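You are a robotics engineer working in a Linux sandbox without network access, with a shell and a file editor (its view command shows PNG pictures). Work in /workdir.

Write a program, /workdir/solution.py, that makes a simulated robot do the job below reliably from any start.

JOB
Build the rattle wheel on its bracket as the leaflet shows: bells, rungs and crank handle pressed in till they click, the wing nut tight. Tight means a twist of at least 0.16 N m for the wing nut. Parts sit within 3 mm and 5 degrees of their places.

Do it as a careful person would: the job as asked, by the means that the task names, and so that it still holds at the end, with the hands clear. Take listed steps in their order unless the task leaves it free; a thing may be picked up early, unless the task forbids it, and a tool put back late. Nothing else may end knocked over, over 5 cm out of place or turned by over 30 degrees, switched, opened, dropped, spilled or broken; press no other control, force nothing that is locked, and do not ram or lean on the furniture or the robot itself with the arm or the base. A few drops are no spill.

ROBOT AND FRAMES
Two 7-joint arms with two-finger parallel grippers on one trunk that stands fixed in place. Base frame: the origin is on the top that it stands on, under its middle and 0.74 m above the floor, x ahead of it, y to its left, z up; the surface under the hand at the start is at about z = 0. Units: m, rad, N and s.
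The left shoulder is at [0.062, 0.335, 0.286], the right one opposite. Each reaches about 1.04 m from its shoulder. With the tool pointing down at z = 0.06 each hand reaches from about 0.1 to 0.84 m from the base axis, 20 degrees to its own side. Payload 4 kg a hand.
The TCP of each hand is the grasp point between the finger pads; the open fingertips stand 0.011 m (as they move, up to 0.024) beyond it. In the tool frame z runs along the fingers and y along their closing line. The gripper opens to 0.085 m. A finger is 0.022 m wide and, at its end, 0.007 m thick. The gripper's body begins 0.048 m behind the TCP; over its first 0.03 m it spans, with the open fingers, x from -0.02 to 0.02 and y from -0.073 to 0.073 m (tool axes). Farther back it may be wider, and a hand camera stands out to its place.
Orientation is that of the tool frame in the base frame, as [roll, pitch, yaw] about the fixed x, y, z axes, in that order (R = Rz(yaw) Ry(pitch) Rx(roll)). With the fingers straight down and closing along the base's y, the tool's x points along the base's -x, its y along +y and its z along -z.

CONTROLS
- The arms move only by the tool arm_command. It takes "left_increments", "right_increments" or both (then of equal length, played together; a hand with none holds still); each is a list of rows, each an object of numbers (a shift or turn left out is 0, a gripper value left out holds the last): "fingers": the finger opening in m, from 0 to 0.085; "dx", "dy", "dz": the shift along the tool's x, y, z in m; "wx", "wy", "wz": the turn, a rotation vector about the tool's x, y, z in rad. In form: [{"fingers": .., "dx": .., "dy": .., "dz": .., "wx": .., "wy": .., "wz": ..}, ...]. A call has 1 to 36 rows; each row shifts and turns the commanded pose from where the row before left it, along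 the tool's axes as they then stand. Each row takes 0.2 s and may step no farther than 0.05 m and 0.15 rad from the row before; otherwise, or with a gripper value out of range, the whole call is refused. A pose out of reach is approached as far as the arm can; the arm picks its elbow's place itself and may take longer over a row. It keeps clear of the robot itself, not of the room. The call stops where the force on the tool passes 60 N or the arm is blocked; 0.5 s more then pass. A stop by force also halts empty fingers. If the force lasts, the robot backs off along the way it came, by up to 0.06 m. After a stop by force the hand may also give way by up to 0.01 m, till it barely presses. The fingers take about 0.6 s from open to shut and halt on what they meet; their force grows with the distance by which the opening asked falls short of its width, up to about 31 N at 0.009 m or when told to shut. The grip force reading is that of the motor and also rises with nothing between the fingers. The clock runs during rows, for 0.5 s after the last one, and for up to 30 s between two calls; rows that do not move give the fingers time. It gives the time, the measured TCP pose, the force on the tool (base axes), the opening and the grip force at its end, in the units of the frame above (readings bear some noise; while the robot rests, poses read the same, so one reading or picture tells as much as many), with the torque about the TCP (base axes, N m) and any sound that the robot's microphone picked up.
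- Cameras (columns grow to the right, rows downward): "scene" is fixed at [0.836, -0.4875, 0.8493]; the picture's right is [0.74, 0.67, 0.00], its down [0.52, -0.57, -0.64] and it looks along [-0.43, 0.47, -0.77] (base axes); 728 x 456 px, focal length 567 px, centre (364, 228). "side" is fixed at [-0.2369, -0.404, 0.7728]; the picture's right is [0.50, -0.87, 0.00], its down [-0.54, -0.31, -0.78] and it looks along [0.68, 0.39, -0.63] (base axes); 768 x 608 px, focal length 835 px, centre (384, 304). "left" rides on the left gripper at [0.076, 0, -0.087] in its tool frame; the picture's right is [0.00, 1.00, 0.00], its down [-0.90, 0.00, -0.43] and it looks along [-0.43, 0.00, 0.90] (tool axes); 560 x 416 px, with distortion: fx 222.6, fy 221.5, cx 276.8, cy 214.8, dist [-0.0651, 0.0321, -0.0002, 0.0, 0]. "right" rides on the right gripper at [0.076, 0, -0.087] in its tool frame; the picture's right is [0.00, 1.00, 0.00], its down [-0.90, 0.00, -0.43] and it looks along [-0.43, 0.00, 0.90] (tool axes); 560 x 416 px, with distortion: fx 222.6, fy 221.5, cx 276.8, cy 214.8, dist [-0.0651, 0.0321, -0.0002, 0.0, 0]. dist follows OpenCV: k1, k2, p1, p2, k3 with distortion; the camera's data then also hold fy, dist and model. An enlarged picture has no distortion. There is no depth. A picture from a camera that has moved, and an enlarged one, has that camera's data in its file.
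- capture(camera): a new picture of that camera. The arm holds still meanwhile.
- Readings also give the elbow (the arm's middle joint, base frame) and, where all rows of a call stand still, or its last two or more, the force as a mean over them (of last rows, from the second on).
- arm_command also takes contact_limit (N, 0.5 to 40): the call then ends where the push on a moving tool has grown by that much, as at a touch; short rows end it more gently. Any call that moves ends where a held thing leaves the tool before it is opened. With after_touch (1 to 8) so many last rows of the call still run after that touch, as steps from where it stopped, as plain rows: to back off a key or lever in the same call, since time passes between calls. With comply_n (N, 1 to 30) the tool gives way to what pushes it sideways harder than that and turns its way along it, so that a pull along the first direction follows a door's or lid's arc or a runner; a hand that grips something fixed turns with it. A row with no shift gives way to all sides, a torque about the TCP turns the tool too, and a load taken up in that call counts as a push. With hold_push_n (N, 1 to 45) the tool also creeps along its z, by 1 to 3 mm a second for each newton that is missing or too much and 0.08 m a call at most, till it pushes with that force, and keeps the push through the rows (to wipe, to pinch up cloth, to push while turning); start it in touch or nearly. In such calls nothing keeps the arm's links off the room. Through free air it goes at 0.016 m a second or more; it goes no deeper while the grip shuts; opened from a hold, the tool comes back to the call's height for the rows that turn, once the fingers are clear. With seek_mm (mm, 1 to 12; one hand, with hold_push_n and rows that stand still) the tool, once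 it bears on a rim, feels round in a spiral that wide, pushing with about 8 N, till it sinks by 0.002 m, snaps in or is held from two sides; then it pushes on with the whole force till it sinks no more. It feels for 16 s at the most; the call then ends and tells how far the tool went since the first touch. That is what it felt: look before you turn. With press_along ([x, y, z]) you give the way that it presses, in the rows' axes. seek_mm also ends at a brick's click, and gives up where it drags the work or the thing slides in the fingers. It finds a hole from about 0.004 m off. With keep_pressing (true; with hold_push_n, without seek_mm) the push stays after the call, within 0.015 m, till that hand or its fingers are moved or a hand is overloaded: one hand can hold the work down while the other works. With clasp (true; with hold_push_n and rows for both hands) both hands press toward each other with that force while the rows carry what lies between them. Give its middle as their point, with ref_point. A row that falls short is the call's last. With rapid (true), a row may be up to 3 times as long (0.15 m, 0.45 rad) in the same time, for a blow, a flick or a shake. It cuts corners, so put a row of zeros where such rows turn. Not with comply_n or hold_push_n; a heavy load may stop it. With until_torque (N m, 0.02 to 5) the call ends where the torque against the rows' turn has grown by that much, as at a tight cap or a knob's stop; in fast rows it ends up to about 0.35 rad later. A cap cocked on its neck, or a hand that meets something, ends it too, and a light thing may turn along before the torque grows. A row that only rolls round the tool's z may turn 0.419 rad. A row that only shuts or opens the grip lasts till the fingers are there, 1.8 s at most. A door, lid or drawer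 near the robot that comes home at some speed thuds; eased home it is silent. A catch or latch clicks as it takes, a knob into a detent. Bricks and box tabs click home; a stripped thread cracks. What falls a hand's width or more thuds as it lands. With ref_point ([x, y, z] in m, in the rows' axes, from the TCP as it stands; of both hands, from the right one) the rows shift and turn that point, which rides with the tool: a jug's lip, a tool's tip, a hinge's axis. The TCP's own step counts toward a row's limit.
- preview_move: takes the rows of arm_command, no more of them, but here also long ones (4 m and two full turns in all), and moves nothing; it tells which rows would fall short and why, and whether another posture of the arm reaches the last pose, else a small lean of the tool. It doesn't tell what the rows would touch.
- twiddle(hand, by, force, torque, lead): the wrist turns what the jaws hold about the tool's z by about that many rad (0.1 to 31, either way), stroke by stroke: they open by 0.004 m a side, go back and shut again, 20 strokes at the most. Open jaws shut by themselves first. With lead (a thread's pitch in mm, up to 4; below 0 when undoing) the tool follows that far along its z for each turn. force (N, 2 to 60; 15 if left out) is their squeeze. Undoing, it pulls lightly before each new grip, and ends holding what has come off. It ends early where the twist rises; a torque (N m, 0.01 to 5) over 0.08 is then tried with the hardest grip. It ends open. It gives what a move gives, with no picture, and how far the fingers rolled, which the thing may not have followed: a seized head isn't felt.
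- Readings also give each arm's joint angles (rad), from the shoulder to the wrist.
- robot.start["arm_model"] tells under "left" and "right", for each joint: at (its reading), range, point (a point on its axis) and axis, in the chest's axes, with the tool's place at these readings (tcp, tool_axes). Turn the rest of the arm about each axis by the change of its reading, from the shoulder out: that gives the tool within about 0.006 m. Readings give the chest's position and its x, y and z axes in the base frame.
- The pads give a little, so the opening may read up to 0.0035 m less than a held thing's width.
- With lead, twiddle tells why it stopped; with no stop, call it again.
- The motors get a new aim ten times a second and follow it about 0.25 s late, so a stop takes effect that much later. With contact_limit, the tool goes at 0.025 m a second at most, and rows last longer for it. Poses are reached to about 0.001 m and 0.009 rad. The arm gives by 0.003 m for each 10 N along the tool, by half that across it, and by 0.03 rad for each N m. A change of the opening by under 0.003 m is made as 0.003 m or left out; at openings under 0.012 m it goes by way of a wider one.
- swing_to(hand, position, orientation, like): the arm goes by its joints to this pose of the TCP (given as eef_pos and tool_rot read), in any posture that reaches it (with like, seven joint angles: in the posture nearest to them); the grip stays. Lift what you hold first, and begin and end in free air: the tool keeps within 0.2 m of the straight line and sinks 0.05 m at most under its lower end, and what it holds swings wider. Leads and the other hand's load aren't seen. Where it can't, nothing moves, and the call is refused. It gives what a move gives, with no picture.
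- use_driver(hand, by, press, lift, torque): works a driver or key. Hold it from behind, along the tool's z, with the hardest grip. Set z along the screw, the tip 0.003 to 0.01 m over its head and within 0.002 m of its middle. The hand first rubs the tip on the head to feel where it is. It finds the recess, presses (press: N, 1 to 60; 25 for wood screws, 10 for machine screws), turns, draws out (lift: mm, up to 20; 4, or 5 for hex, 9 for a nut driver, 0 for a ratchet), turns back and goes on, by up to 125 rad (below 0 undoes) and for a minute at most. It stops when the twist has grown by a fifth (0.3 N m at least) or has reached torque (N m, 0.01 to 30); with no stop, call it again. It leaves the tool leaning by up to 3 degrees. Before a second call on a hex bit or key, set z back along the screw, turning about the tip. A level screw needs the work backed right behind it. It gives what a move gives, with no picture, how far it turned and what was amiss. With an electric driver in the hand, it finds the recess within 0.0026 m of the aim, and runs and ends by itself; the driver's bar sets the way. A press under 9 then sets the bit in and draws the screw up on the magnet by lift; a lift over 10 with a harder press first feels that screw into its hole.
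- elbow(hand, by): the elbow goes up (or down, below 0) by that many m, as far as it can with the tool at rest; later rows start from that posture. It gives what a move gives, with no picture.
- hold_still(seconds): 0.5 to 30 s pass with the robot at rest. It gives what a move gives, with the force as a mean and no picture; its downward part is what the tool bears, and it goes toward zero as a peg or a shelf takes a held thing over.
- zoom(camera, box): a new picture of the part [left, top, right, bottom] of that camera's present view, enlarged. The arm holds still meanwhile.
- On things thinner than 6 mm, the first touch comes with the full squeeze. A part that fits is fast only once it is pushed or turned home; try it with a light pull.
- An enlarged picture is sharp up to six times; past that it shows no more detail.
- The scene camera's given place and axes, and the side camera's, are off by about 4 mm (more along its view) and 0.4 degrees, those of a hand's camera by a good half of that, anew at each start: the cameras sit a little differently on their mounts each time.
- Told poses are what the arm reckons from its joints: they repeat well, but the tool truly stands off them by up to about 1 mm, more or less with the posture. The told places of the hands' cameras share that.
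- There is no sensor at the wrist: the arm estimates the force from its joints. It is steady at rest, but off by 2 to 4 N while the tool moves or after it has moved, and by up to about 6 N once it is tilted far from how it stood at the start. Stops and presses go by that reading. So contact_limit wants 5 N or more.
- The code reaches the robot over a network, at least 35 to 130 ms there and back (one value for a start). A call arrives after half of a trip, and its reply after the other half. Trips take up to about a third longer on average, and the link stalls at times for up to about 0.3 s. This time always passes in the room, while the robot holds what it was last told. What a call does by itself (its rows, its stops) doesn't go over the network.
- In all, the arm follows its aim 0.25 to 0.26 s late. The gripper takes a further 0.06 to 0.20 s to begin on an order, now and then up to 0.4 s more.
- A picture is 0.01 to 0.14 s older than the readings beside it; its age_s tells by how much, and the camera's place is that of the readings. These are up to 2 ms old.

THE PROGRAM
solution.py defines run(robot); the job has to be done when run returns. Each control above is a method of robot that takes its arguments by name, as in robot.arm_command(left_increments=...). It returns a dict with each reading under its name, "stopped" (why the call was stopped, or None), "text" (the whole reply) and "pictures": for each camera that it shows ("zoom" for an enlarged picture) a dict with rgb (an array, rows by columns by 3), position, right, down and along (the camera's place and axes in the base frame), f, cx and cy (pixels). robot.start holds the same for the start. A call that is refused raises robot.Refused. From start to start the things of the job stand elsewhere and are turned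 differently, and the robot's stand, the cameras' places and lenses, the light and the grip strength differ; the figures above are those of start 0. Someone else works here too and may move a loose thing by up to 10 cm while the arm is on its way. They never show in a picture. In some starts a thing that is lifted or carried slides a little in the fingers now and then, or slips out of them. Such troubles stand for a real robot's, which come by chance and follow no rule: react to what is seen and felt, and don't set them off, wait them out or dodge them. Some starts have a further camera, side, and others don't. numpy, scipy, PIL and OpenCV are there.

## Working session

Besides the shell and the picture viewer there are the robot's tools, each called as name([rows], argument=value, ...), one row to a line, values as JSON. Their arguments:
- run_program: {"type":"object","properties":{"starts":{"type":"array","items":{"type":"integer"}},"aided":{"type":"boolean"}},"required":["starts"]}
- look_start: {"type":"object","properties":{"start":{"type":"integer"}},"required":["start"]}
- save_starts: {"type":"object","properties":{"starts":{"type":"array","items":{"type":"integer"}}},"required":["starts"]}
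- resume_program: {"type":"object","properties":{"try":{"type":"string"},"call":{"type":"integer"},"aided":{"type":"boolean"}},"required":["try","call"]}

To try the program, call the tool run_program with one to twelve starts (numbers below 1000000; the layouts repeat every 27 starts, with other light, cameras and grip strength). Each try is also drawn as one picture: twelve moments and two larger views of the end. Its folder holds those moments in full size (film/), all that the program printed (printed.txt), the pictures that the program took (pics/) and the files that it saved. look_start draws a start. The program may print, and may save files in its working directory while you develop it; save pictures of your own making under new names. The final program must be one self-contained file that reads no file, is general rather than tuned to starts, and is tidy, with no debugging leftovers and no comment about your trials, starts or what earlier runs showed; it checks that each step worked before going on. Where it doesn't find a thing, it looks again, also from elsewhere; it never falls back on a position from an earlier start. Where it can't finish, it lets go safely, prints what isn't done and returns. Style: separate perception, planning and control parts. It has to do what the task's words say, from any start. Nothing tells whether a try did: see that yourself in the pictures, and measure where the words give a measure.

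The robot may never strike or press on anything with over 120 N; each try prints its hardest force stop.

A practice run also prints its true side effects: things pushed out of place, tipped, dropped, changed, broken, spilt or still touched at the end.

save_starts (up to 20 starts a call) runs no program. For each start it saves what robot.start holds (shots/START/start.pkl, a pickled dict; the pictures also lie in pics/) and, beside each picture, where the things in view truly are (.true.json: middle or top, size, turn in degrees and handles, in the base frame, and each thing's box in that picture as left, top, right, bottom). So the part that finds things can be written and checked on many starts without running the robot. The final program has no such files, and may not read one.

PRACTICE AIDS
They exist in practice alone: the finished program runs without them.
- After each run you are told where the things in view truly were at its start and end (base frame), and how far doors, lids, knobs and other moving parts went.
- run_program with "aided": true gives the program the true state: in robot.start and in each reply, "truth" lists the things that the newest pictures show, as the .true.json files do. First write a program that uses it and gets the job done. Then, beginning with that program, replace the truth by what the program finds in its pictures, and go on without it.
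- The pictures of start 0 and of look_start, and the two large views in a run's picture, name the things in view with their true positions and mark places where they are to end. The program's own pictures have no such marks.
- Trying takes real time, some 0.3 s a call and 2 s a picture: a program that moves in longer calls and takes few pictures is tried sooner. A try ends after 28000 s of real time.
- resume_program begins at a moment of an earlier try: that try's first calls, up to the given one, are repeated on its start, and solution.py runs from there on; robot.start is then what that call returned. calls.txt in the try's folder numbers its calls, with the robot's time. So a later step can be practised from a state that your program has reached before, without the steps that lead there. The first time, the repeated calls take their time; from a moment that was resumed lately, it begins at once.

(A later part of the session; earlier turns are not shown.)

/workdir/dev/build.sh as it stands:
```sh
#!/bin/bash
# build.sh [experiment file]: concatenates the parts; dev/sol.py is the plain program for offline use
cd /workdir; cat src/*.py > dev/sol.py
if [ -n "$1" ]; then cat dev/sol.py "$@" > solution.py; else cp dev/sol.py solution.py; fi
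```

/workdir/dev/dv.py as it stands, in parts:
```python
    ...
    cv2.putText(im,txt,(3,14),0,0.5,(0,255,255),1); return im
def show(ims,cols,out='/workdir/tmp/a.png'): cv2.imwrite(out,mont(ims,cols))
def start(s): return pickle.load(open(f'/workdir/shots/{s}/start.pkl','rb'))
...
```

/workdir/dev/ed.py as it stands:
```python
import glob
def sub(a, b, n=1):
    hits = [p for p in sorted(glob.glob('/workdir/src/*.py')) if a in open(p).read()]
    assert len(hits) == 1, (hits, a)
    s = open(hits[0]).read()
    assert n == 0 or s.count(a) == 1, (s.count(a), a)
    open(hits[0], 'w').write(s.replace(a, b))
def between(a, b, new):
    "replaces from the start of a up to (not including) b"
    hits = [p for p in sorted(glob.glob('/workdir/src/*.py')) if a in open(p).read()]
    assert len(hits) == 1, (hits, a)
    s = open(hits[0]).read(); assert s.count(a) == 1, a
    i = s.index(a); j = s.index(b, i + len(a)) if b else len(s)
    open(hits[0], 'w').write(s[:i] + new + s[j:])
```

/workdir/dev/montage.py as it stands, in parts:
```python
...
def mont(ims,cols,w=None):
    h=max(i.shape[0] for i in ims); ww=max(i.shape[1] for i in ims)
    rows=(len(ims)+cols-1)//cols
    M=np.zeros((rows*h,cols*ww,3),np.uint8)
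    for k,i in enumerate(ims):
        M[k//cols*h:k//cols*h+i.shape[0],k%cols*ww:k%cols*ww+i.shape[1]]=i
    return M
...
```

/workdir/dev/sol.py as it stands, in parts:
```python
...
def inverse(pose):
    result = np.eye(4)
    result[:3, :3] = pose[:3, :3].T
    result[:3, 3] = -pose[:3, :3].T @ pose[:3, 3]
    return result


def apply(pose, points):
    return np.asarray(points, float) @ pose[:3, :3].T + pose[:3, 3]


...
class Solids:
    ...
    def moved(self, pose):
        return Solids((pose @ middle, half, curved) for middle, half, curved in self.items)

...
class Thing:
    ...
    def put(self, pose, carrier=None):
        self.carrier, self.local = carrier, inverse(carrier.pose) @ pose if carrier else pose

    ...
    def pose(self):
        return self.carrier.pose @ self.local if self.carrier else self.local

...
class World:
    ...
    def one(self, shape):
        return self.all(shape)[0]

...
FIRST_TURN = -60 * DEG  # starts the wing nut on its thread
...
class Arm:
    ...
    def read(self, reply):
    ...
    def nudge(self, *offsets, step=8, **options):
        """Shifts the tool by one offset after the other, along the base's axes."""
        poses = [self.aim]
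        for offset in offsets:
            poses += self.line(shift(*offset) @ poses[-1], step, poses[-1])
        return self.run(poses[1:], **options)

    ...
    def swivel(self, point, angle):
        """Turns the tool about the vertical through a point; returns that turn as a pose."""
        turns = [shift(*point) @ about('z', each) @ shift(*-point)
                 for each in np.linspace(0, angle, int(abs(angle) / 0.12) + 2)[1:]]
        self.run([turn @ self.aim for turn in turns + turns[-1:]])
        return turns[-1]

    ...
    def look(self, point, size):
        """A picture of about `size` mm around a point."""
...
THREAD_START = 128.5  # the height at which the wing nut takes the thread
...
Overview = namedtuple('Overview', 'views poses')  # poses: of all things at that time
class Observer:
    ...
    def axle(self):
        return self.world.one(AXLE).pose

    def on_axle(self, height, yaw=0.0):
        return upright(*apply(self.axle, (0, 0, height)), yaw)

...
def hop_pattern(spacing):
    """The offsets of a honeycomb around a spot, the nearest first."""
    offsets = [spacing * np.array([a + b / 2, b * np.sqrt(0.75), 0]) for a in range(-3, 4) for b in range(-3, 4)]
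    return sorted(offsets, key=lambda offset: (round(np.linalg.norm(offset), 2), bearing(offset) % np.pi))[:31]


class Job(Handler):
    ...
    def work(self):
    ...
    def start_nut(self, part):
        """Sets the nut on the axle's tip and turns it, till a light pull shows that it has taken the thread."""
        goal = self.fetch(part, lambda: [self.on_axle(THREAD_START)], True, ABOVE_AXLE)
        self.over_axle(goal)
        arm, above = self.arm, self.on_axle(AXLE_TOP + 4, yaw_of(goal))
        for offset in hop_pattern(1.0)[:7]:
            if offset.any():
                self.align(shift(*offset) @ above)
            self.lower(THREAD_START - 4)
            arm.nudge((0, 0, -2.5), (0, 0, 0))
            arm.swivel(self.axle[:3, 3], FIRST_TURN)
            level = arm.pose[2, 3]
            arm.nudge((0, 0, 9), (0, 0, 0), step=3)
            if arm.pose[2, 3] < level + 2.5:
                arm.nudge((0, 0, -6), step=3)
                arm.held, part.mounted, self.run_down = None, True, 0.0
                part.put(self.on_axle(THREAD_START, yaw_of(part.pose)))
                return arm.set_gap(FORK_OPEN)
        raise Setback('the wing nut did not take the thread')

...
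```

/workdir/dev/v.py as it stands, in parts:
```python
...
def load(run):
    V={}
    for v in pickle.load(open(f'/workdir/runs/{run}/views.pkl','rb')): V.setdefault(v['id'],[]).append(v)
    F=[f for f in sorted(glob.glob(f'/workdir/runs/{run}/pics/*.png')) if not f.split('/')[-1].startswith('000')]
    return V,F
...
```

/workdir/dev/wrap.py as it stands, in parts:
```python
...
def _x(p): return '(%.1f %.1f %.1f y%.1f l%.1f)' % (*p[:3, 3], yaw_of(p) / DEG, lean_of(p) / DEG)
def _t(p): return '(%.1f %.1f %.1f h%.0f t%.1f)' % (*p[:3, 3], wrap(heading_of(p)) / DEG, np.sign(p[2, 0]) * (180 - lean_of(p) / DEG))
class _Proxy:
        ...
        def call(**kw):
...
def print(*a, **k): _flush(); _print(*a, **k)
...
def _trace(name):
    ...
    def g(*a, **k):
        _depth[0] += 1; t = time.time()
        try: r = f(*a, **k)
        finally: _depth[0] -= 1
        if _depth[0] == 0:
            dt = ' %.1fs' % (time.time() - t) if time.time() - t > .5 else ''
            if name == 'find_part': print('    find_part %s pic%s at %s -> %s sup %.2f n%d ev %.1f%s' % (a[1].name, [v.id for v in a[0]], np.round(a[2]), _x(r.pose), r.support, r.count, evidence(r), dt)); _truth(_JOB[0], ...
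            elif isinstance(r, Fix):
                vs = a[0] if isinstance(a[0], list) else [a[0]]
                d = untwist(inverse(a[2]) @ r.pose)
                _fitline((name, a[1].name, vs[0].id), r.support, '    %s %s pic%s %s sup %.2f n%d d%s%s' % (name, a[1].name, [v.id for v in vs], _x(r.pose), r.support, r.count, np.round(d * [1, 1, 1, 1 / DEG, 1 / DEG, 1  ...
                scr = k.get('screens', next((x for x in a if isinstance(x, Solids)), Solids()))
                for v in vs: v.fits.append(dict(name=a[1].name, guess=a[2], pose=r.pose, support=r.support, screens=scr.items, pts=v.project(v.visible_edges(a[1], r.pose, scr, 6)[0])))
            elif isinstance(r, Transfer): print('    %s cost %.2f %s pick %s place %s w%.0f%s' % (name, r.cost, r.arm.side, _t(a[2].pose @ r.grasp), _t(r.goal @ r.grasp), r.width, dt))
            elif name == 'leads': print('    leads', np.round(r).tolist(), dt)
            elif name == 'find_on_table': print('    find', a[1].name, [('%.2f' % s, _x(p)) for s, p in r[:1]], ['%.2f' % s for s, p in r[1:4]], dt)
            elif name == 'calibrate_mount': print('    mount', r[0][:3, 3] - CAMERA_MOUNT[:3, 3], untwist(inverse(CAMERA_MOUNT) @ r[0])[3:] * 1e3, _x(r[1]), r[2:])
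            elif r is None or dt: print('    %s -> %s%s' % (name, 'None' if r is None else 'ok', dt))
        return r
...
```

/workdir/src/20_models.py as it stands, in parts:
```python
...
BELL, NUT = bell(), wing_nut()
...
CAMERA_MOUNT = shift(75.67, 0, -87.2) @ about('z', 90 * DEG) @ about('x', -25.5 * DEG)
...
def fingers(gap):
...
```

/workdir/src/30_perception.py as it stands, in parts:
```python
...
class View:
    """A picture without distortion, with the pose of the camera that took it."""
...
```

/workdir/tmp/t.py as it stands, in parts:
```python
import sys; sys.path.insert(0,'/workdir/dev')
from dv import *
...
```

View /workdir/runs/038_start14/film.png

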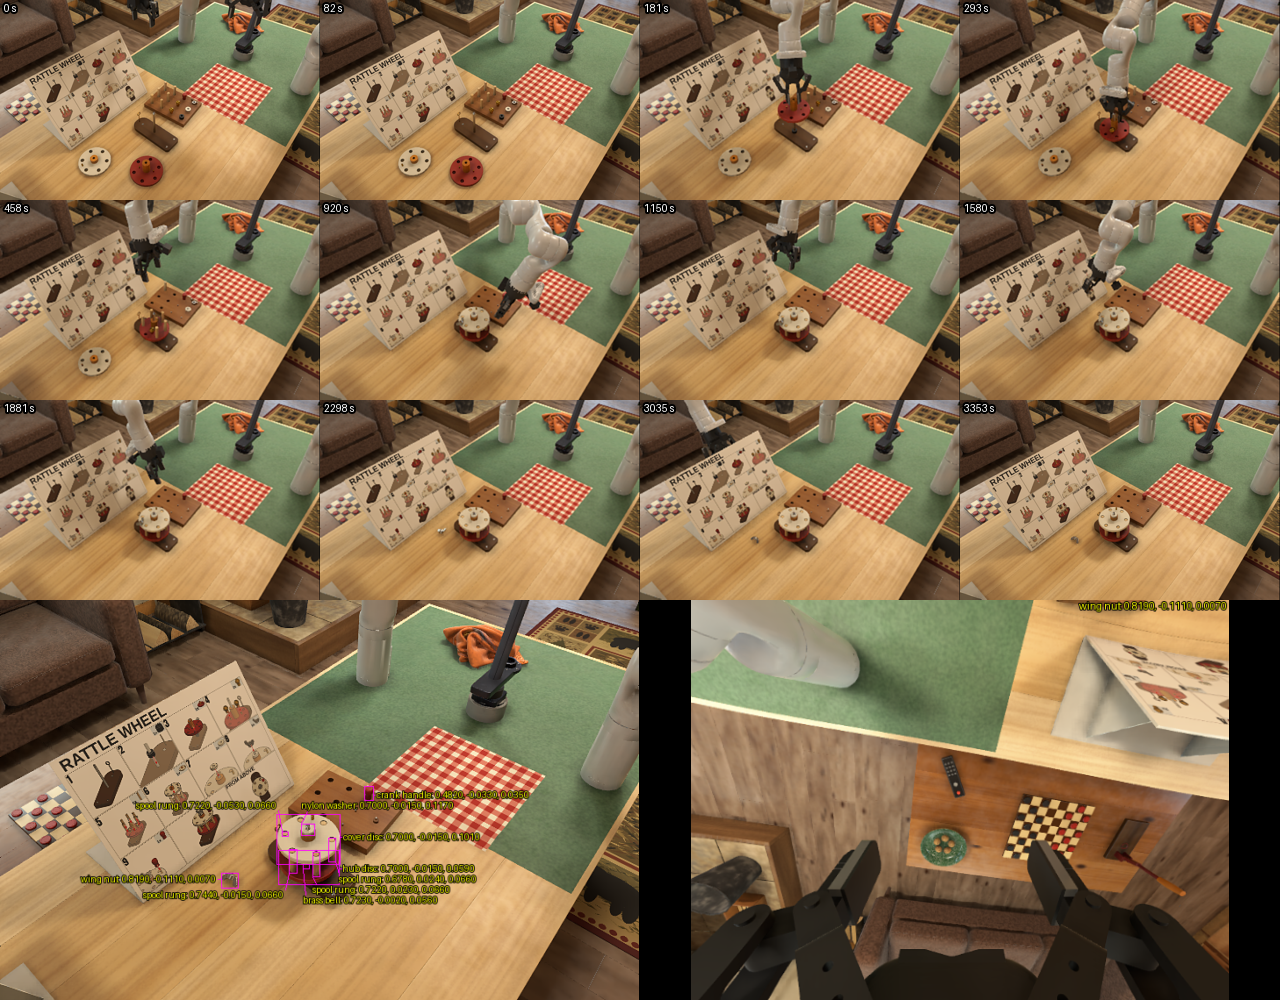

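```bash
cd /workdir && awk '($4=="zoom"||$4=="capture"){n++; $0=$0" pic"n} $1>=368 && $1<=412' runs/038_start14/calls.txt | tr '\n' ';'; echo; ls runs/038_start14/pics/*.png | sed -n 100,104p; cat dev/montage.py | head -20
```

```text
368 567.0 s arm_command;369 569.0 s arm_command;370 569.0 s zoom pic111;371 571.8 s arm_command;372 571.8 s zoom pic112;373 572.0 s zoom pic113;374 574.2 s arm_command;375 574.3 s zoom pic114;376 575.5 s arm_command;377 577.2 s arm_command;378 578.2 s arm_command;379 578.2 s zoom pic115;380 582.4 s arm_command;381 582.5 s zoom pic116;382 583.6 s arm_command;383 584.5 s arm_command;384 585.7 s arm_command;385 586.6 s arm_command;386 589.2 s arm_command;387 590.7 s arm_command;388 591.9 s arm_command;389 593.4 s arm_command;390 595.5 s arm_command;391 595.5 s zoom pic117;392 597.4 s arm_command;393 599.7 s arm_command;394 602.7 s arm_command;395 602.7 s zoom pic118;396 602.8 s zoom pic119;397 604.5 s zoom pic120;398 608.9 s arm_command;399 609.0 s zoom pic121;400 613.0 s arm_command;401 618.2 s swing_to;402 622.0 s arm_command;403 622.0 s zoom pic122;404 625.2 s arm_command;405 625.3 s zoom pic123;406 641.8 s arm_command;407 641.9 s zoom pic124;408 643.5 s arm_command;409 643.5 s zoom pic125;410 645.9 s arm_command;411 645.9 s zoom pic126;412 661.7 s arm_command;
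runs/038_start14/pics/1174_zoom.png
runs/038_start14/pics/1176_zoom.png
runs/038_start14/pics/1178_zoom.png
runs/038_start14/pics/117_zoom.png
runs/038_start14/pics/1180_zoom.png
import pickle,sys,cv2,numpy as np
def mont(ims,cols,w=None):
    h=max(i.shape[0] for i in ims); ww=max(i.shape[1] for i in ims)
    rows=(len(ims)+cols-1)//cols
    M=np.zeros((rows*h,cols*ww,3),np.uint8)
    for k,i in enumerate(ims):
        M[k//cols*h:k//cols*h+i.shape[0],k%cols*ww:k%cols*ww+i.shape[1]]=i
    return M
if __name__=='__main__':
    cam=sys.argv[1]; ims=[]
    for s in sys.argv[3:]:
        d=pickle.load(open(f'shots/{s}/start.pkl','rb'))
        if cam in d['pictures']:
            im=d['pictures'][cam]['rgb'][:,:,::-1].copy(); cv2.putText(im,s,(5,25),0,1,(0,255,255),2); ims.append(im)
    cv2.imwrite(sys.argv[2],mont(ims,2 if cam in('scene','side') else 3))
```

```bash
cd /workdir && cat > dev/p.py <<'E'
"p.py run cols scale call... : montage of a run's pictures by call number"
import sys,glob,cv2
sys.path.insert(0,'/workdir/dev')
from montage import mont
run,cols,sc=sys.argv[1],int(sys.argv[2]),float(sys.argv[3]); ims=[]
for c in sys.argv[4:]:
    f=glob.glob(f'/workdir/runs/{run}/pics/{int(c):03d}_*.png')[0]
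    im=cv2.resize(cv2.imread(f),None,fx=sc,fy=sc,interpolation=cv2.INTER_AREA); cv2.putText(im,c,(3,14),0,0.5,(0,255,255),1); ims.append(im)
cv2.imwrite('/workdir/tmp/a.png',mont(ims,cols))
E
ls runs/038_start14/pics/*.png | sed 's/.*\///' | sort -n | sed -n 112,128p | tr '\n' ' '; python3 dev/p.py 038_start14 3 0.75 375 379 381 391 395 397
```

```text
395_zoom.png 397_zoom.png 400_zoom.png 407_zoom.png 409_zoom.png 410_zoom.png 412_zoom.png 416_zoom.png 418_zoom.png 428_zoom.png 433_zoom.png 434_zoom.png 435_zoom.png 437_zoom.png 441_zoom.png 443_zoom.png 446_zoom.png Traceback (most recent call last):
  File "/workdir/dev/p.py", line 7, in <module>
    f=glob.glob(f'/workdir/runs/{run}/pics/{int(c):03d}_*.png')[0]
      ~~~~~~~~~~~~~~~~~~~~~~~~~~~~~~~~~~~~~~~~~~~~~~~~~~~~~~~~~^^^
IndexError: list index out of range
```

View /workdir/tmp/a.png

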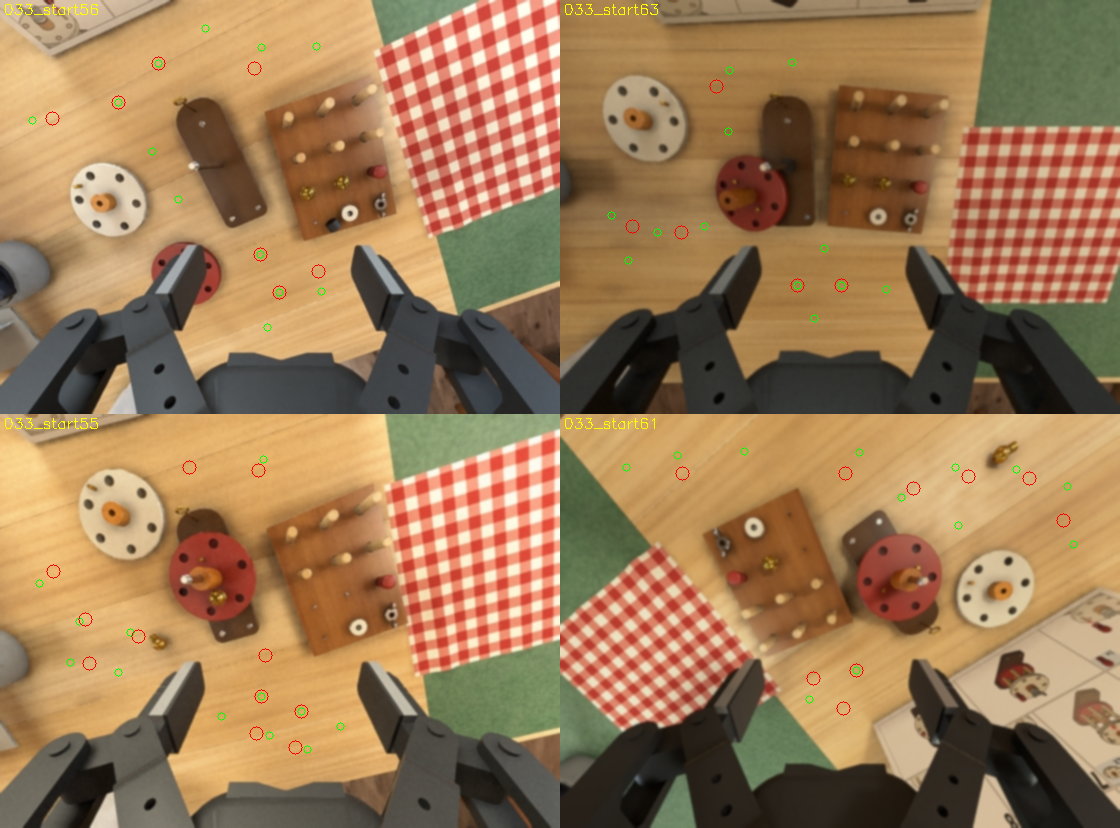

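```bash
cd /workdir && cat > dev/p.py <<'E'
"p.py run cols scale call... : montage of a run's pictures by call number"
import sys,glob,cv2,os
sys.path.insert(0,'/workdir/dev')
from montage import mont
run,cols,sc=sys.argv[1],int(sys.argv[2]),float(sys.argv[3]); ims=[]
F=sorted((f for f in glob.glob(f'/workdir/runs/{run}/pics/*.png') if not os.path.basename(f).startswith('000_')),key=lambda f:int(os.path.basename(f).split('_')[0]))
C=[l.split()[0] for l in open(f'/workdir/runs/{run}/calls.txt') if l.split()[-1] in('zoom','capture')]
for c in sys.argv[4:]:
    im=cv2.resize(cv2.imread(F[C.index(c)]),None,fx=sc,fy=sc,interpolation=cv2.INTER_AREA); cv2.putText(im,c,(3,14),0,0.5,(0,255,255),1); ims.append(im)
cv2.imwrite('/workdir/tmp/a.png',mont(ims,cols))
E
python3 dev/p.py 038_start14 3 0.75 375 379 381 391 395 397
```

```text
(no output)
```

View /workdir/tmp/a.png

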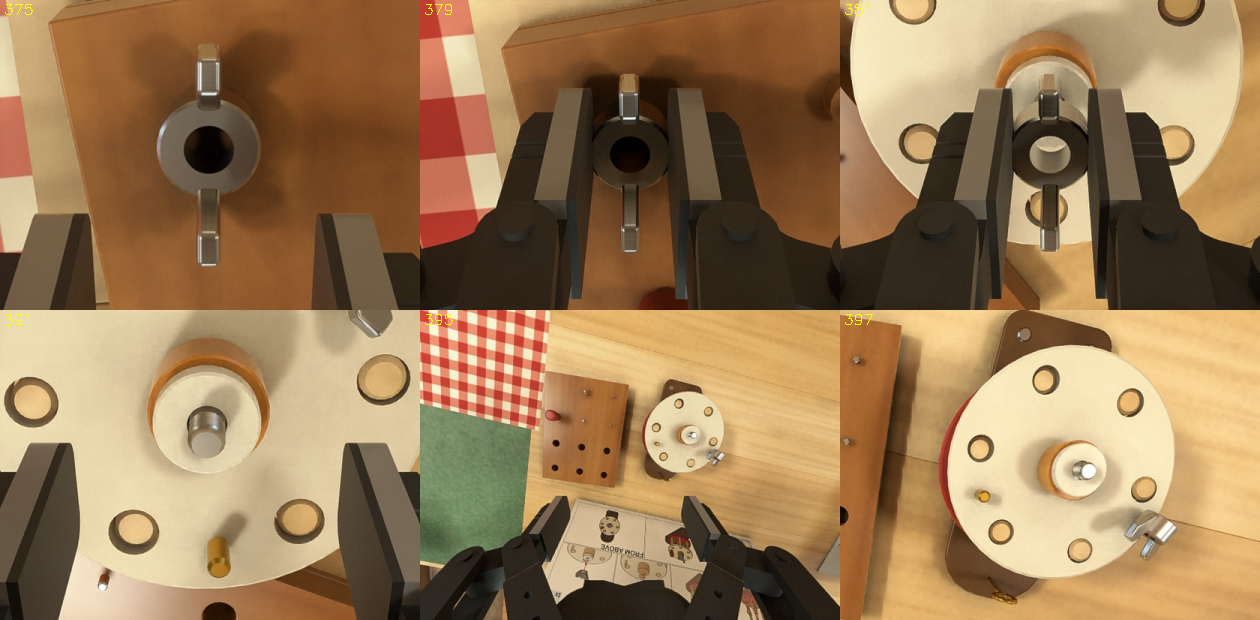

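```bash
cd /workdir && echo "CAP = 470" > tmp/x_cap.py && dev/build.sh tmp/x_cap.py dev/wrap.py && sed -i "s/_x(r\[1\]), r\[2:\])/_x(r[1]))/" dev/wrap.py && dev/build.sh tmp/x_cap.py dev/wrap.py
```

```text
(no output)
```

run_program(starts=[14,41], aided=true)

```text
start 14: the program ran to its end; ended at 748 s after 469 calls; force stops 0; side effects: none; picture: runs/039_start14/film.png
truly, at the start (base frame, m): axle spacer middle [0.577, 0.025, 0.027], turned 95.0 degrees; hub disc middle [0.84, 0.07, 0.029], turned -97.0 degrees; cover disc middle [0.932, -0.098, 0.013], turned -51.0 degrees; nylon washer middle [0.527, 0.021, 0.029], turned 95.0 degrees; spool rung middle [0.585, -0.075, 0.037], turned 95.0 degrees; spool rung middle [0.589, -0.125, 0.037], turned 95.0 degrees; spool rung middle [0.535, -0.079, 0.037], turned 95.0 degrees; spool rung middle [0.539, -0.129, 0.037], turned 95.0 degrees; spool rung middle [0.485, -0.083, 0.037], turned 95.0 degrees; spool rung middle [0.49, -0.133, 0.037], turned 95.0 degrees; brass bell middle [0.581, -0.025, 0.034], turned 95.0 degrees; brass bell middle [0.531, -0.029, 0.034], turned 95.0 degrees; crank handle middle [0.481, -0.033, 0.035], turned 95.0 degrees; wing nut middle [0.477, 0.017, 0.03], turned -95.0 degrees; rattle wheel leaflet middle [0.749, -0.295, 0.133], turned 179.0 degrees; parts holder middle [0.533, -0.054, 0.016], turned -175.0 degrees
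truly, at the end (base frame, m): axle spacer middle [0.7, -0.014, 0.023], turned 1.0 degrees; hub disc middle [0.7, -0.014, 0.059], turned -180.0 degrees; cover disc middle [0.7, -0.014, 0.101], turned 179.0 degrees; nylon washer middle [0.7, -0.014, 0.117], turned 89.0 degrees; spool rung middle [0.722, 0.024, 0.066], turned -77.0 degrees; spool rung middle [0.744, -0.014, 0.066], turned -89.0 degrees; spool rung middle [0.678, 0.024, 0.066], turned -92.0 degrees; spool rung middle [0.678, -0.053, 0.066], turned -75.0 degrees; spool rung middle [0.722, -0.052, 0.066], turned -165.0 degrees; spool rung middle [0.656, -0.014, 0.066], turned -135.0 degrees; brass bell middle [0.678, -0.027, 0.056], turned 32.0 degrees; brass bell middle [0.723, -0.001, 0.056], turned -151.0 degrees; crank handle middle [0.662, -0.036, 0.113], turned 45.0 degrees; wing nut middle [0.7, -0.015, 0.13], turned -120.0 degrees
finding the things: the leaflet did not show clearly

['== done wheel left as shown call 468 left 0 t 743.5 real 934']

start 41: the program ran to its end; ended at 723 s after 470 calls; force stops 0; side effects: none; picture: runs/039_start41/film.png
truly, at the start (base frame, m): axle spacer middle [0.577, 0.025, 0.027], turned 95.0 degrees; hub disc middle [0.84, 0.07, 0.029], turned -97.0 degrees; cover disc middle [0.932, -0.098, 0.013], turned -51.0 degrees; nylon washer middle [0.527, 0.021, 0.029], turned 95.0 degrees; spool rung middle [0.585, -0.075, 0.037], turned 95.0 degrees; spool rung middle [0.589, -0.125, 0.037], turned 95.0 degrees; spool rung middle [0.535, -0.079, 0.037], turned 95.0 degrees; spool rung middle [0.539, -0.129, 0.037], turned 95.0 degrees; spool rung middle [0.485, -0.083, 0.037], turned 95.0 degrees; spool rung middle [0.49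, -0.133, 0.037], turned 95.0 degrees; brass bell middle [0.581, -0.025, 0.034], turned 95.0 degrees; brass bell middle [0.531, -0.029, 0.034], turned 95.0 degrees; crank handle middle [0.481, -0.033, 0.035], turned 95.0 degrees; wing nut middle [0.477, 0.017, 0.03], turned -95.0 degrees; checked napkin middle [0.29, 0.08, 0.001], its own corners [[0.438, 0.23, 0.002], [0.14, 0.23, 0.0], [0.14, -0.07, 0.0], [0.44, -0.07, 0.0]], 100% lying open; parts holder middle [0.533, -0.054, 0.016], turned -175.0 degrees
truly, at the end (base frame, m): axle spacer middle [0.7, -0.014, 0.023], turned 12.0 degrees; hub disc middle [0.7, -0.014, 0.059], turned 179.0 degrees; cover disc middle [0.7, -0.014, 0.101], turned -180.0 degrees; nylon washer middle [0.7, -0.014, 0.117], turned 89.0 degrees; spool rung middle [0.723, 0.023, 0.066], turned -79.0 degrees; spool rung middle [0.744, -0.015, 0.066], turned -89.0 degrees; spool rung middle [0.679, 0.024, 0.066], turned -95.0 degrees; spool rung middle [0.678, -0.052, 0.066], turned -77.0 degrees; spool rung middle [0.722, -0.053, 0.066], turned -75.0 degrees; spool rung middle [0.656, -0.014, 0.066], turned -136.0 degrees; brass bell middle [0.678, -0.027, 0.056], turned 30.0 degrees; brass bell middle [0.723, -0.002, 0.056], turned -149.0 degrees; crank handle middle [0.663, -0.036, 0.114], turned 45.0 degrees; wing nut middle [0.7, -0.015, 0.13], turned -120.0 degrees; parts holder middle [0.533, -0.054, 0.016], turned -175.0 degrees; rattle wheel leaflet middle [0.749, -0.295, 0.133], turned 179.0 degrees
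Traceback (most recent call last):
SystemError: call cap

['== done wing nut tight call 448 left 2 t 695.4 real 880']
```

```bash
cd /workdir && for r in 039_start14 039_start41; do ls runs/$r | grep state | sed 's/state_//;s/.pkl//' | sort -n | tr '\n' ' '; echo; n=$(grep "done washer" runs/$r/out.txt | awk '{print $8}'); W=175 dev/lg $r $((n+11)) $((n+24)); done; grep "fit axle\|mount " runs/039_start14/out.txt runs/039_start41/out.txt | cut -c1-160
```

```text
35 58 79 118 164 184 204 224 257 276 298 328 348 364 443 463 468 469 
  #376 556s r (700.5 -15.7 166.3 h60 t9.6) n2  F[0.1, -1.3, -2.0] Tz0.04 g17.1 q7 0.90  
  #377 557s r (700.0 -15.1 157.5 h60 t9.8) n3 contact=8 F[-1.8, -0.7, 2.9] Tz0.22 g17.1 q7 0.91  
  #378 558s r (700.0 -15.1 157.5 h60 t9.8) n2  F[-2.7, -1.0, 5.3] Tz0.20 g17.1 q7 0.91  
  #379 560s r (699.7 -14.3 157.3 h0 t10.0) n10  F[-3.4, -1.5, 7.8] Tz0.10 g17.1 q7 -0.15  
  #380 562s r (699.7 -14.3 157.3 h0 t9.8) n5  F[-0.2, 0.0, -4.7] Tz0.11 g17.1 q7 -0.16  
  #381 563s r (699.7 -14.3 157.3 h0 t9.8) n3  F[-2.4, -0.9, 1.8] Tz0.08 g17.1 q7 -0.16  
  #382 564s r (699.6 -14.7 153.5 h0 t9.8) n1  F[-0.5, -0.5, -0.3] Tz0.17 g48.3 q7 -0.15  
  #383 566s r (698.7 -15.5 169.0 h26 t6.8) n8  F[0.2, -1.0, -1.8] Tz0.14 g48.3 q7 0.26  
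    fit wing nut pic[112] (701.0 -14.0 130.3 y1.0 l0.0) sup 0.74 n349 d[0.4 0.5 5.7 0.  0.  1. ] best of 36, first 0.27
  #385 569s r (698.7 -15.2 150.1 h26 t7.2) n3  F[-0.3, -0.3, -1.9] Tz-0.05 g48.3 q7 0.30  
  #386 570s r (698.4 -15.3 150.0 h26 t7.1) n1  F[-0.5, -0.6, -1.8] Tz-0.06 g48.3 q7 0.30  
  #387 571s r (698.4 -15.1 149.6 h1 t7.0) n2  F[-0.9, -0.3, -0.7] Tz0.03 g48.3 q7 -0.13  
  #388 572s r (698.4 -15.4 149.2 h1 t6.9) n1  F[-1.9, -1.2, -0.2] Tz0.06 g21.3 q7 -0.12  
21 36 53 93 139 169 189 219 250 270 291 321 347 363 448 471 
  #375 532s r (699.4 -15.1 164.2 h60 t10.0) n2  F[-1.5, -1.7, 0.5] Tz0.16 g17.1 q7 0.94  
  #376 533s r (699.6 -14.9 155.6 h60 t10.1) n3 contact=8 F[-2.5, -1.3, 6.9] Tz0.28 g17.1 q7 0.95  
  #377 534s r (699.6 -14.9 155.6 h60 t10.1) n2  F[-3.7, -1.8, 10.6] Tz0.26 g17.1 q7 0.96  
  #378 536s r (699.0 -14.3 155.3 h0 t10.5) n10  F[-3.5, -3.0, 10.1] Tz0.30 g17.1 q7 -0.12  
  #379 538s r (699.1 -14.3 155.3 h0 t10.4) n5  F[-0.7, -1.6, -2.6] Tz0.30 g17.1 q7 -0.12  
  #380 539s r (699.0 -14.3 155.3 h0 t10.5) n3  F[-3.1, -2.5, 5.3] Tz0.28 g17.1 q7 -0.12  
  #381 541s r (699.1 -14.3 155.3 h0 t10.4) n1  F[-1.1, -1.6, 1.5] Tz0.28 g48.4 q7 -0.12  
  #382 543s r (698.4 -15.9 168.5 h26 t6.9) n8  F[-0.3, -0.1, -0.2] Tz0.06 g48.4 q7 0.30  
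    fit wing nut pic[108] (700.4 -14.1 129.2 y0.1 l0.0) sup 0.72 n350 d[0.4 0.1 1.8 0.  0.  0.1] best of 36, first 0.26
  #384 545s r (698.1 -14.7 148.0 h26 t6.9) n3  F[-1.1, -0.5, 1.0] Tz0.37 g48.4 q7 0.32  
  #385 546s r (698.2 -14.7 148.0 h26 t6.9) n1  F[-1.2, -0.5, 1.0] Tz0.37 g48.4 q7 0.32  
  #386 547s r (698.5 -15.2 148.5 h0 t7.1) n2  F[-1.4, -0.1, -0.5] Tz0.06 g48.4 q7 -0.12  
  #387 548s r (698.3 -15.1 148.4 h0 t7.1) n1  F[-1.4, -0.1, -0.5] Tz0.06 g21.2 q7 -0.12  
runs/039_start14/out.txt:    mount [-0.09  1.17  1.19] [ 2.82  2.52 -1.36] (534.4 -54.1 0.2 y-175.4 l0.2)
runs/039_start14/out.txt:    fit axle pic[13, 14] (700.6 -14.5 0.0 y-90.0 l0.0) sup 0.84 n1067 d[-0.6 -1.6 -0.1  0.   0.   0. ]
runs/039_start14/out.txt:  #438 708s r (699.3 -15.8 149.3 h20 t6.7) n36 until_t=0.35 F[1.7, -0.5, -1.1] Tz0.52 g23.6 q3 -0.73 q5 0.66 q7 -0.33 stopped in row 30
runs/039_start41/out.txt:    mount [-0.04 -0.27  2.43] [-0.42  3.15  0.06] (533.7 -53.6 -0.8 y-175.4 l0.2)
runs/039_start41/out.txt:    fit axle pic[9, 10] (700.0 -14.2 -1.1 y-90.0 l0.0) sup 0.86 n1048 d[-0.5  0.1 -0.   0.   0.   0. ]
runs/039_start41/out.txt:  #437 684s r (698.6 -14.6 147.7 h33 t7.3) n36 until_t=0.35 F[-1.5, -1.0, 0.3] Tz0.10 g24.4 q3 -0.58 q5 0.53 q7 -0.08 stopped in row 27
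```

```bash
cd /workdir && cat > tmp/e.py <<'E'
import sys; sys.path.insert(0,'dev')
from ed import *
sub("            arm.nudge((0, 0, 9), (0, 0, 0), step=3)\n", "            arm.nudge((0, 0, level + 6 - arm.aim[2, 3]), (0, 0, 0), step=3)\n")
E
python3 tmp/e.py
cat > tmp/x.py <<'E'

RESUME, AT = ('039_start14', 364), 386
def experiment(job):
    arm = job.arm; part = job.world.one(NUT)
    print('at 386', _t(arm.pose), arm.force, arm.gap)
    arm.look(apply(job.axle, (0, 0, 135)), 60)
    z = arm.pose[2, 3]
    for k in range(4):
        arm.nudge((0, 0, 2), (0, 0, 0)); print('rise', arm.pose[2, 3] - z, arm.aim[2, 3] - z)
    arm.look(apply(job.axle, (0, 0, 135)), 60)
    print([t for t in job.robot.truth if 'nut' in t['name'] or 'washer' in t['name']])
E
dev/build.sh tmp/x.py dev/wrap.py
```

```text
(no output)
```

resume_program(try="038_start14", call=386, aided=true)

```text
start 14: the program ran to its end; ended at 593 s after 6 calls; force stops 0; side effects: rr nut is still touched; picture: runs/040_start14/film.png
truly, at the start (base frame, m): axle spacer middle [0.577, 0.025, 0.027], turned 95.0 degrees; hub disc middle [0.84, 0.07, 0.029], turned -97.0 degrees; cover disc middle [0.932, -0.098, 0.013], turned -51.0 degrees; nylon washer middle [0.527, 0.021, 0.029], turned 95.0 degrees; spool rung middle [0.585, -0.075, 0.037], turned 95.0 degrees; spool rung middle [0.589, -0.125, 0.037], turned 95.0 degrees; spool rung middle [0.535, -0.079, 0.037], turned 95.0 degrees; spool rung middle [0.539, -0.129, 0.037], turned 95.0 degrees; spool rung middle [0.485, -0.083, 0.037], turned 95.0 degrees; spool rung middle [0.49, -0.133, 0.037], turned 95.0 degrees; brass bell middle [0.581, -0.025, 0.034], turned 95.0 degrees; brass bell middle [0.531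, -0.029, 0.034], turned 95.0 degrees; crank handle middle [0.481, -0.033, 0.035], turned 95.0 degrees; wing nut middle [0.477, 0.017, 0.03], turned -95.0 degrees; rattle wheel leaflet middle [0.749, -0.295, 0.133], turned 179.0 degrees; parts holder middle [0.533, -0.054, 0.016], turned -175.0 degrees
truly, at the end (base frame, m): axle spacer middle [0.7, -0.015, 0.023], turned 15.0 degrees; hub disc middle [0.7, -0.014, 0.059], turned 1.0 degrees; cover disc middle [0.7, -0.014, 0.101], turned 180.0 degrees; nylon washer middle [0.7, -0.015, 0.117], turned 91.0 degrees; spool rung middle [0.721, 0.024, 0.066], turned -91.0 degrees; spool rung middle [0.744, -0.014, 0.066], turned -88.0 degrees; spool rung middle [0.678, -0.053, 0.066], turned -73.0 degrees; spool rung middle [0.677, 0.024, 0.066], turned -74.0 degrees; spool rung middle [0.722, -0.052, 0.066], turned -163.0 degrees; spool rung middle [0.656, -0.015, 0.066], turned -134.0 degrees; brass bell middle [0.677, -0.028, 0.056], turned 33.0 degrees; brass bell middle [0.722, -0.001, 0.056], turned -146.0 degrees; crank handle middle [0.482, -0.033, 0.035], turned 95.0 degrees; wing nut middle [0.703, -0.016, 0.14], turned -180.0 degrees; parts holder middle [0.534, -0.054, 0.016], turned -175.0 degrees; rattle wheel leaflet middle [0.749, -0.295, 0.133], turned 179.0 degrees
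at 386 (701.5 -16.1 158.7 h-0 t10.2) [ 1.7 -1.9  7. ] 17.1
rise 0.0 2.0
rise 0.0 4.0
rise 0.0 6.0
rise 0.39999999999997726 8.0
[{'name': 'nylon washer', 'centre': [0.7, -0.015, 0.117], 'size': [0.024, 0.023, 0.006], 'yaw': 91.0, 'tilt': 0, 'foot_top_z': [0.114, 0.12]}, {'name': 'wing nu

[]
```

```bash
cd /workdir && cut -c1-400 runs/040_start14/out.txt
```

```text
at 386 (701.5 -16.1 158.7 h-0 t10.2) [ 1.7 -1.9  7. ] 17.1
      true wheel hub 31 cov 210
  #388 590s r (701.5 -16.0 158.7 h-0 t10.1) n2  F[-0.5, -2.5, 6.1] Tz-0.02 g17.1 q3 0.92 q5 -0.75 q7 -0.19  
rise 0.0 2.0
  #389 591s r (701.6 -15.9 158.7 h-0 t10.0) n2  F[0.2, -2.1, 3.7] Tz-0.03 g17.1 q3 0.92 q5 -0.75 q7 -0.20  
rise 0.0 4.0
  #390 592s r (701.0 -15.6 158.7 h-0 t9.9) n2  F[0.2, -1.6, 1.4] Tz-0.02 g17.1 q3 0.92 q5 -0.75 q7 -0.20  
rise 0.0 6.0
  #391 593s r (700.6 -15.5 159.1 h-0 t9.8) n2  F[-0.1, -1.2, -1.4] Tz-0.04 g17.1 q3 0.92 q5 -0.75 q7 -0.20  
rise 0.39999999999997726 8.0
[{'name': 'nylon washer', 'centre': [0.7, -0.015, 0.117], 'size': [0.024, 0.023, 0.006], 'yaw': 91.0, 'tilt': 0, 'foot_top_z': [0.114, 0.12]}, {'name': 'wing nut', 'centre': [0.703, -0.016, 0.14], 'size': [0.038, 0.017, 0.019], 'yaw': -180.0, 'tilt': 0, 'foot_top_z': [0.13, 0.149]}]
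```

```bash
cd /workdir && cat > tmp/x.py <<'E'

RESUME, AT = ('039_start14', 364), 383
def experiment(job):
    arm = job.arm; part = job.world.one(NUT)
    def tell(txt):
        arm.look(apply(job.axle, (0, 0, 135)), 60)
        print(txt, _t(arm.pose), 'aim', _t(arm.aim), arm.force, [(t['centre'], t['foot_top_z'], t['tilt']) for t in job.robot.truth if 'nut' in t['name'] or 'washer' in t['name']])
    tell('aligned'); print('axle', _x(job.axle))
    print(arm.nudge((0, 0, -9.5), step=5, contact_limit=8)); tell('lowered')
    arm.nudge((0, 0, -2.5), (0, 0, 0)); tell('pushed')
    arm.swivel(job.axle[:3, 3], FIRST_TURN); tell('turned')
    level = arm.pose[2, 3]
    arm.nudge((0, 0, level + 6 - arm.aim[2, 3]), (0, 0, 0), step=3); tell('pulled')
E
dev/build.sh tmp/x.py dev/wrap.py
```

```text
(no output)
```

resume_program(try="038_start14", call=383, aided=true)

```text
start 14: the program ran to its end; ended at 591 s after 9 calls; force stops 0; side effects: rr nut is still touched; picture: runs/041_start14/film.png
truly, at the start (base frame, m): axle spacer middle [0.577, 0.025, 0.027], turned 95.0 degrees; hub disc middle [0.84, 0.07, 0.029], turned -97.0 degrees; cover disc middle [0.932, -0.098, 0.013], turned -51.0 degrees; nylon washer middle [0.527, 0.021, 0.029], turned 95.0 degrees; spool rung middle [0.585, -0.075, 0.037], turned 95.0 degrees; spool rung middle [0.589, -0.125, 0.037], turned 95.0 degrees; spool rung middle [0.535, -0.079, 0.037], turned 95.0 degrees; spool rung middle [0.539, -0.129, 0.037], turned 95.0 degrees; spool rung middle [0.485, -0.083, 0.037], turned 95.0 degrees; spool rung middle [0.49, -0.133, 0.037], turned 95.0 degrees; brass bell middle [0.581, -0.025, 0.034], turned 95.0 degrees; brass bell middle [0.531, -0.029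, 0.034], turned 95.0 degrees; crank handle middle [0.481, -0.033, 0.035], turned 95.0 degrees; wing nut middle [0.477, 0.017, 0.03], turned -95.0 degrees; rattle wheel leaflet middle [0.749, -0.295, 0.133], turned 179.0 degrees; parts holder middle [0.533, -0.054, 0.016], turned -175.0 degrees
truly, at the end (base frame, m): axle spacer middle [0.7, -0.015, 0.023], turned 15.0 degrees; hub disc middle [0.7, -0.014, 0.059], turned 1.0 degrees; cover disc middle [0.7, -0.014, 0.101], turned 180.0 degrees; nylon washer middle [0.7, -0.015, 0.117], turned 91.0 degrees; spool rung middle [0.721, 0.024, 0.066], turned -91.0 degrees; spool rung middle [0.744, -0.014, 0.066], turned -88.0 degrees; spool rung middle [0.678, -0.053, 0.066], turned -73.0 degrees; spool rung middle [0.677, 0.024, 0.066], turned -74.0 degrees; spool rung middle [0.722, -0.052, 0.066], turned -163.0 degrees; spool rung middle [0.656, -0.015, 0.066], turned -134.0 degrees; brass bell middle [0.677, -0.028, 0.056], turned 33.0 degrees; brass bell middle [0.722, -0.001, 0.056], turned -146.0 degrees; crank handle middle [0.482, -0.033, 0.035], turned 95.0 degrees; wing nut middle [0.7, -0.015, 0.138], turned -180.0 degrees; parts holder middle [0.534, -0.054, 0.016], turned -175.0 degrees; rattle wheel leaflet middle [0.749, -0.295, 0.133], turned 179.0 degrees
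7.4 h0 t9.9) aim (700.0 -14.9 153.1 h-0 t9.8) [-1.2 -1.9  4.2] [([0.7, -0.015, 0.117], [0.114, 0.12], 0), ([0.7, -0.015, 0.138], [0.128, 0
pulled (700.1 -14.5 157.4 h0 t9.8) aim (700.0 -14.9 163.4 h-0 t9.8) [  2.5   0.1 -12.8] [([0.7, -0.015, 0.117], [0.114, 0.12], 0), ([0.7, -0.015, 0.138], [0.128

[]
```

```bash
cd /workdir && cut -c1-250 runs/041_start14/out.txt; for r in runs/0[3]*_start*; do [ -f $r/out.txt ] || continue; n=$(grep "done washer" $r/out.txt | awk '{print $8}'); [ -z "$n" ] && continue; grep -q "INJECT wing" $r/out.txt && continue; echo "$r $(W=95 dev/lg $(basename $r) $((n+11)) $((n+19)) | grep "^  #" | grep -B1 -A3 "contact=8" | tail -5 | sed -E 's/.* [rl] \(([^ ]+) ([^ ]+) ([^ ]+) h.*F\[[^,]*,[^,]*,([^]]*)\].*/\1 \2 \3 F\4 |/' | tr '\n' ' ')"; done 2>/dev/null
```

```text
      true wheel hub 31 cov 210
aligned (700.6 -15.2 165.1 h60 t9.8) aim (700.6 -15.2 165.1 h60 t9.8) [ 0.3 -0.1 -2.1] [([0.7, -0.015, 0.117], [0.114, 0.12], 0), ([0.7, -0.016, 0.146], [0.136, 0.155], 0)]
axle (700.6 -14.5 0.0 y-90.0 l0.0)
  #385 586s r (700.3 -14.9 157.5 h60 t9.9) n2 contact=8 F[-0.5, -1.1, 0.4] Tz0.01 g17.1 q3 0.68 q5 -0.72 q7 0.88  
False
lowered (700.3 -14.9 157.5 h60 t9.9) aim (700.6 -15.2 155.6 h60 t9.8) [-0.5 -1.1  0.4] [([0.7, -0.015, 0.117], [0.114, 0.12], 0), ([0.7, -0.015, 0.138], [0.128, 0.147], 0)]
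  #387 587s r (700.3 -14.9 157.5 h60 t9.9) n2  F[-1.3, -1.7, 3.9] Tz0.01 g17.1 q3 0.68 q5 -0.72 q7 0.88  
pushed (700.3 -14.9 157.5 h60 t9.9) aim (700.6 -15.2 153.1 h60 t9.8) [-1.3 -1.7  3.9] [([0.7, -0.015, 0.117], [0.114, 0.12], 0), ([0.7, -0.015, 0.138], [0.128, 0.147], 0)]
  #389 589s r (700.0 -14.5 157.4 h0 t9.9) n10  F[-1.2, -1.9, 4.2] Tz0.01 g17.1 q3 0.91 q5 -0.75 q7 -0.18  
turned (700.0 -14.5 157.4 h0 t9.9) aim (700.0 -14.9 153.1 h-0 t9.8) [-1.2 -1.9  4.2] [([0.7, -0.015, 0.117], [0.114, 0.12], 0), ([0.7, -0.015, 0.138], [0.128, 0.147], 0)]
  #391 591s r (700.1 -14.5 157.4 h0 t9.8) n5  F[2.5, 0.1, -12.8] Tz0.01 g17.1 q3 0.91 q5 -0.75 q7 -0.18  
pulled (700.1 -14.5 157.4 h0 t9.8) aim (700.0 -14.9 163.4 h-0 t9.8) [  2.5   0.1 -12.8] [([0.7, -0.015, 0.117], [0.114, 0.12], 0), ([0.7, -0.015, 0.138], [0.128, 0.147], 0)]
runs/030_start28 399.5 14.8 163.0 F 1.3 | 400.2 15.1 154.5 F 2.1 | 400.2 15.1 154.5 F 5.8 | 400.1 15.2 154.2 F 5.5 | 400.2 15.2 154.3 F -10.3 | 
runs/030_start29 399.1 15.8 164.3 F -0.5 | 399.2 15.7 154.9 F 1.6 | 399.2 15.7 154.9 F 5.2 | 400.5 15.2 154.6 F 4.0 | 400.5 15.3 154.6 F -12.3 | 
runs/030_start31 698.8 -15.7 165.5 F 1.5 | 699.6 -15.6 156.4 F 1.9 | 699.6 -15.6 156.4 F 4.4 | 698.8 -14.8 156.1 F 4.8 | 698.9 -14.8 156.2 F -7.0 | 
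runs/030_start32 400.1 15.3 163.9 F 0.3 | 400.1 15.8 155.4 F 2.0 | 400.0 15.8 155.4 F 5.7 | 400.5 15.7 155.1 F 5.4 | 400.5 15.8 155.2 F -12.0 | 
runs/030_start36 400.1 14.6 163.4 F -0.2 | 400.2 14.6 154.8 F 0.4 | 400.2 14.6 154.7 F 4.2 | 400.1 14.6 154.5 F 3.6 | 400.1 14.5 154.6 F -11.9 | 
runs/032_start30 348.1 -34.7 163.5 F 0.8 | 349.3 -34.8 154.9 F 1.4 | 349.2 -34.8 154.9 F 5.2 | 349.6 -35.1 154.5 F 3.9 | 349.6 -35.1 154.6 F -15.0 | 
runs/032_start33 399.7 14.4 162.2 F -0.6 | 400.0 15.0 153.7 F 6.8 | 400.0 15.0 153.7 F 12.4 | 399.8 15.0 153.2 F 11.7 | 399.8 15.0 153.2 F -3.3 | 
runs/032_start35 400.3 15.1 164.7 F 1.8 | 400.5 14.7 156.5 F 0.8 | 400.5 14.7 156.4 F 5.0 | 400.7 14.6 156.0 F 3.2 | 400.7 14.6 156.0 F -14.9 | 
runs/032_start37 590.3 -470.7 163.7 F 1.0 | 590.7 -470.9 155.2 F 1.3 | 590.7 -470.9 155.2 F 4.5 | 590.6 -470.9 154.9 F 4.5 | 590.6 -470.9 154.9 F -11.0 | 
runs/032_start40 400.3 14.3 163.6 F -0.2 | 400.5 14.5 154.8 F 1.5 | 400.4 14.5 154.7 F 5.1 | 400.4 14.4 154.6 F 4.3 | 400.5 14.4 154.6 F -11.2 | 
runs/033_start58 700.1 -16.0 165.5 F -0.4 | 699.9 -15.8 157.3 F 5.1 | 699.9 -15.8 157.3 F 7.6 | 699.7 -15.6 156.9 F 8.0 | 699.7 -15.6 156.9 F -4.7 | 
runs/033_start66 590.3 -470.8 163.9 F 0.3 | 590.7 -469.9 154.9 F 7.5 | 590.6 -470.0 154.9 F 10.5 | 590.6 -470.3 154.6 F 11.6 | 590.6 -470.3 154.6 F -3.5 | 
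runs/039_start14 700.5 -15.7 166.3 F -2.0 | 700.0 -15.1 157.5 F 2.9 | 700.0 -15.1 157.5 F 5.3 | 699.7 -14.3 157.3 F 7.8 | 699.7 -14.3 157.3 F -4.7 | 
runs/039_start41 699.4 -15.1 164.2 F 0.5 | 699.6 -14.9 155.6 F 6.9 | 699.6 -14.9 155.6 F 10.6 | 699.0 -14.3 155.3 F 10.1 | 699.1 -14.3 155.3 F -2.6 | 
```

```bash
cd /workdir && cat > tmp/e.py <<'E'
import sys; sys.path.insert(0,'dev')
from ed import *
sub("for offset in hop_pattern(1.0)[:7]:", "for offset in hop_pattern(1.1)[:13]:")
E
python3 tmp/e.py
python3 - <<'E'
import glob,os,json
run='038_start14'
F=sorted((f for f in glob.glob(f'/workdir/runs/{run}/pics/*.png') if not os.path.basename(f).startswith('000_')),key=lambda f:int(os.path.basename(f).split('_')[0]))
C=[l.split()[0] for l in open(f'/workdir/runs/{run}/calls.txt') if l.split()[-1] in('zoom','capture')]
for c in ('372','63','18'):
    if c in C: f=F[C.index(c)]; print(c,f,open(f[:-3]+'json').read()[:600])
E
```

```text
372 /workdir/runs/038_start14/pics/409_zoom.png {"position": [0.6176, -0.0299, 0.3389], "right": [0.9736, 0.2283, -0.0039], "down": [0.223, -0.9468, 0.2322], "along": [0.0494, -0.227, -0.9727], "f": 212.9, "cx": 277.1, "cy": 213.4, "age_s": 0.032}
18 /workdir/runs/038_start14/pics/024_scene.png {"position": [1.1648, 0.4121, 0.8266], "right": [-0.6522, 0.7581, 0.0], "down": [0.5361, 0.4612, -0.7071], "along": [-0.536, -0.4611, -0.7072], "f": 593.9, "cx": 364.0, "cy": 228.0, "age_s": 0.033}
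```

```bash
cd /workdir && cat > tmp/x.py <<'E'

RESUME, AT, CAP = ('039_start14', 364), 393, 393 + 260
def _pic(n):
    d = json.load(open('/workdir/runs/038_start14/pics/%s.json' % n)); d['rgb'] = cv2.imread('/workdir/runs/038_start14/pics/%s.png' % n)[:, :, ::-1]; return d
def experiment(job):
    arm = job.arm; part = job.world.one(NUT)
    v = View(_pic('409_zoom')); tool = v.camera @ inverse(CAMERA_MOUNT); arm.overview = tool
    job.overviews[arm.side] = Overview([View(_pic('409_zoom'), tool @ arm.mount, fingers(85).moved(tool))], [t.pose for t in job.world.things])
    part.put(job.on_axle(THREAD_START)); part.astray = True
    del job.steps[1:]
    job.work()
E
dev/build.sh tmp/x.py dev/wrap.py
```

```text
(no output)
```

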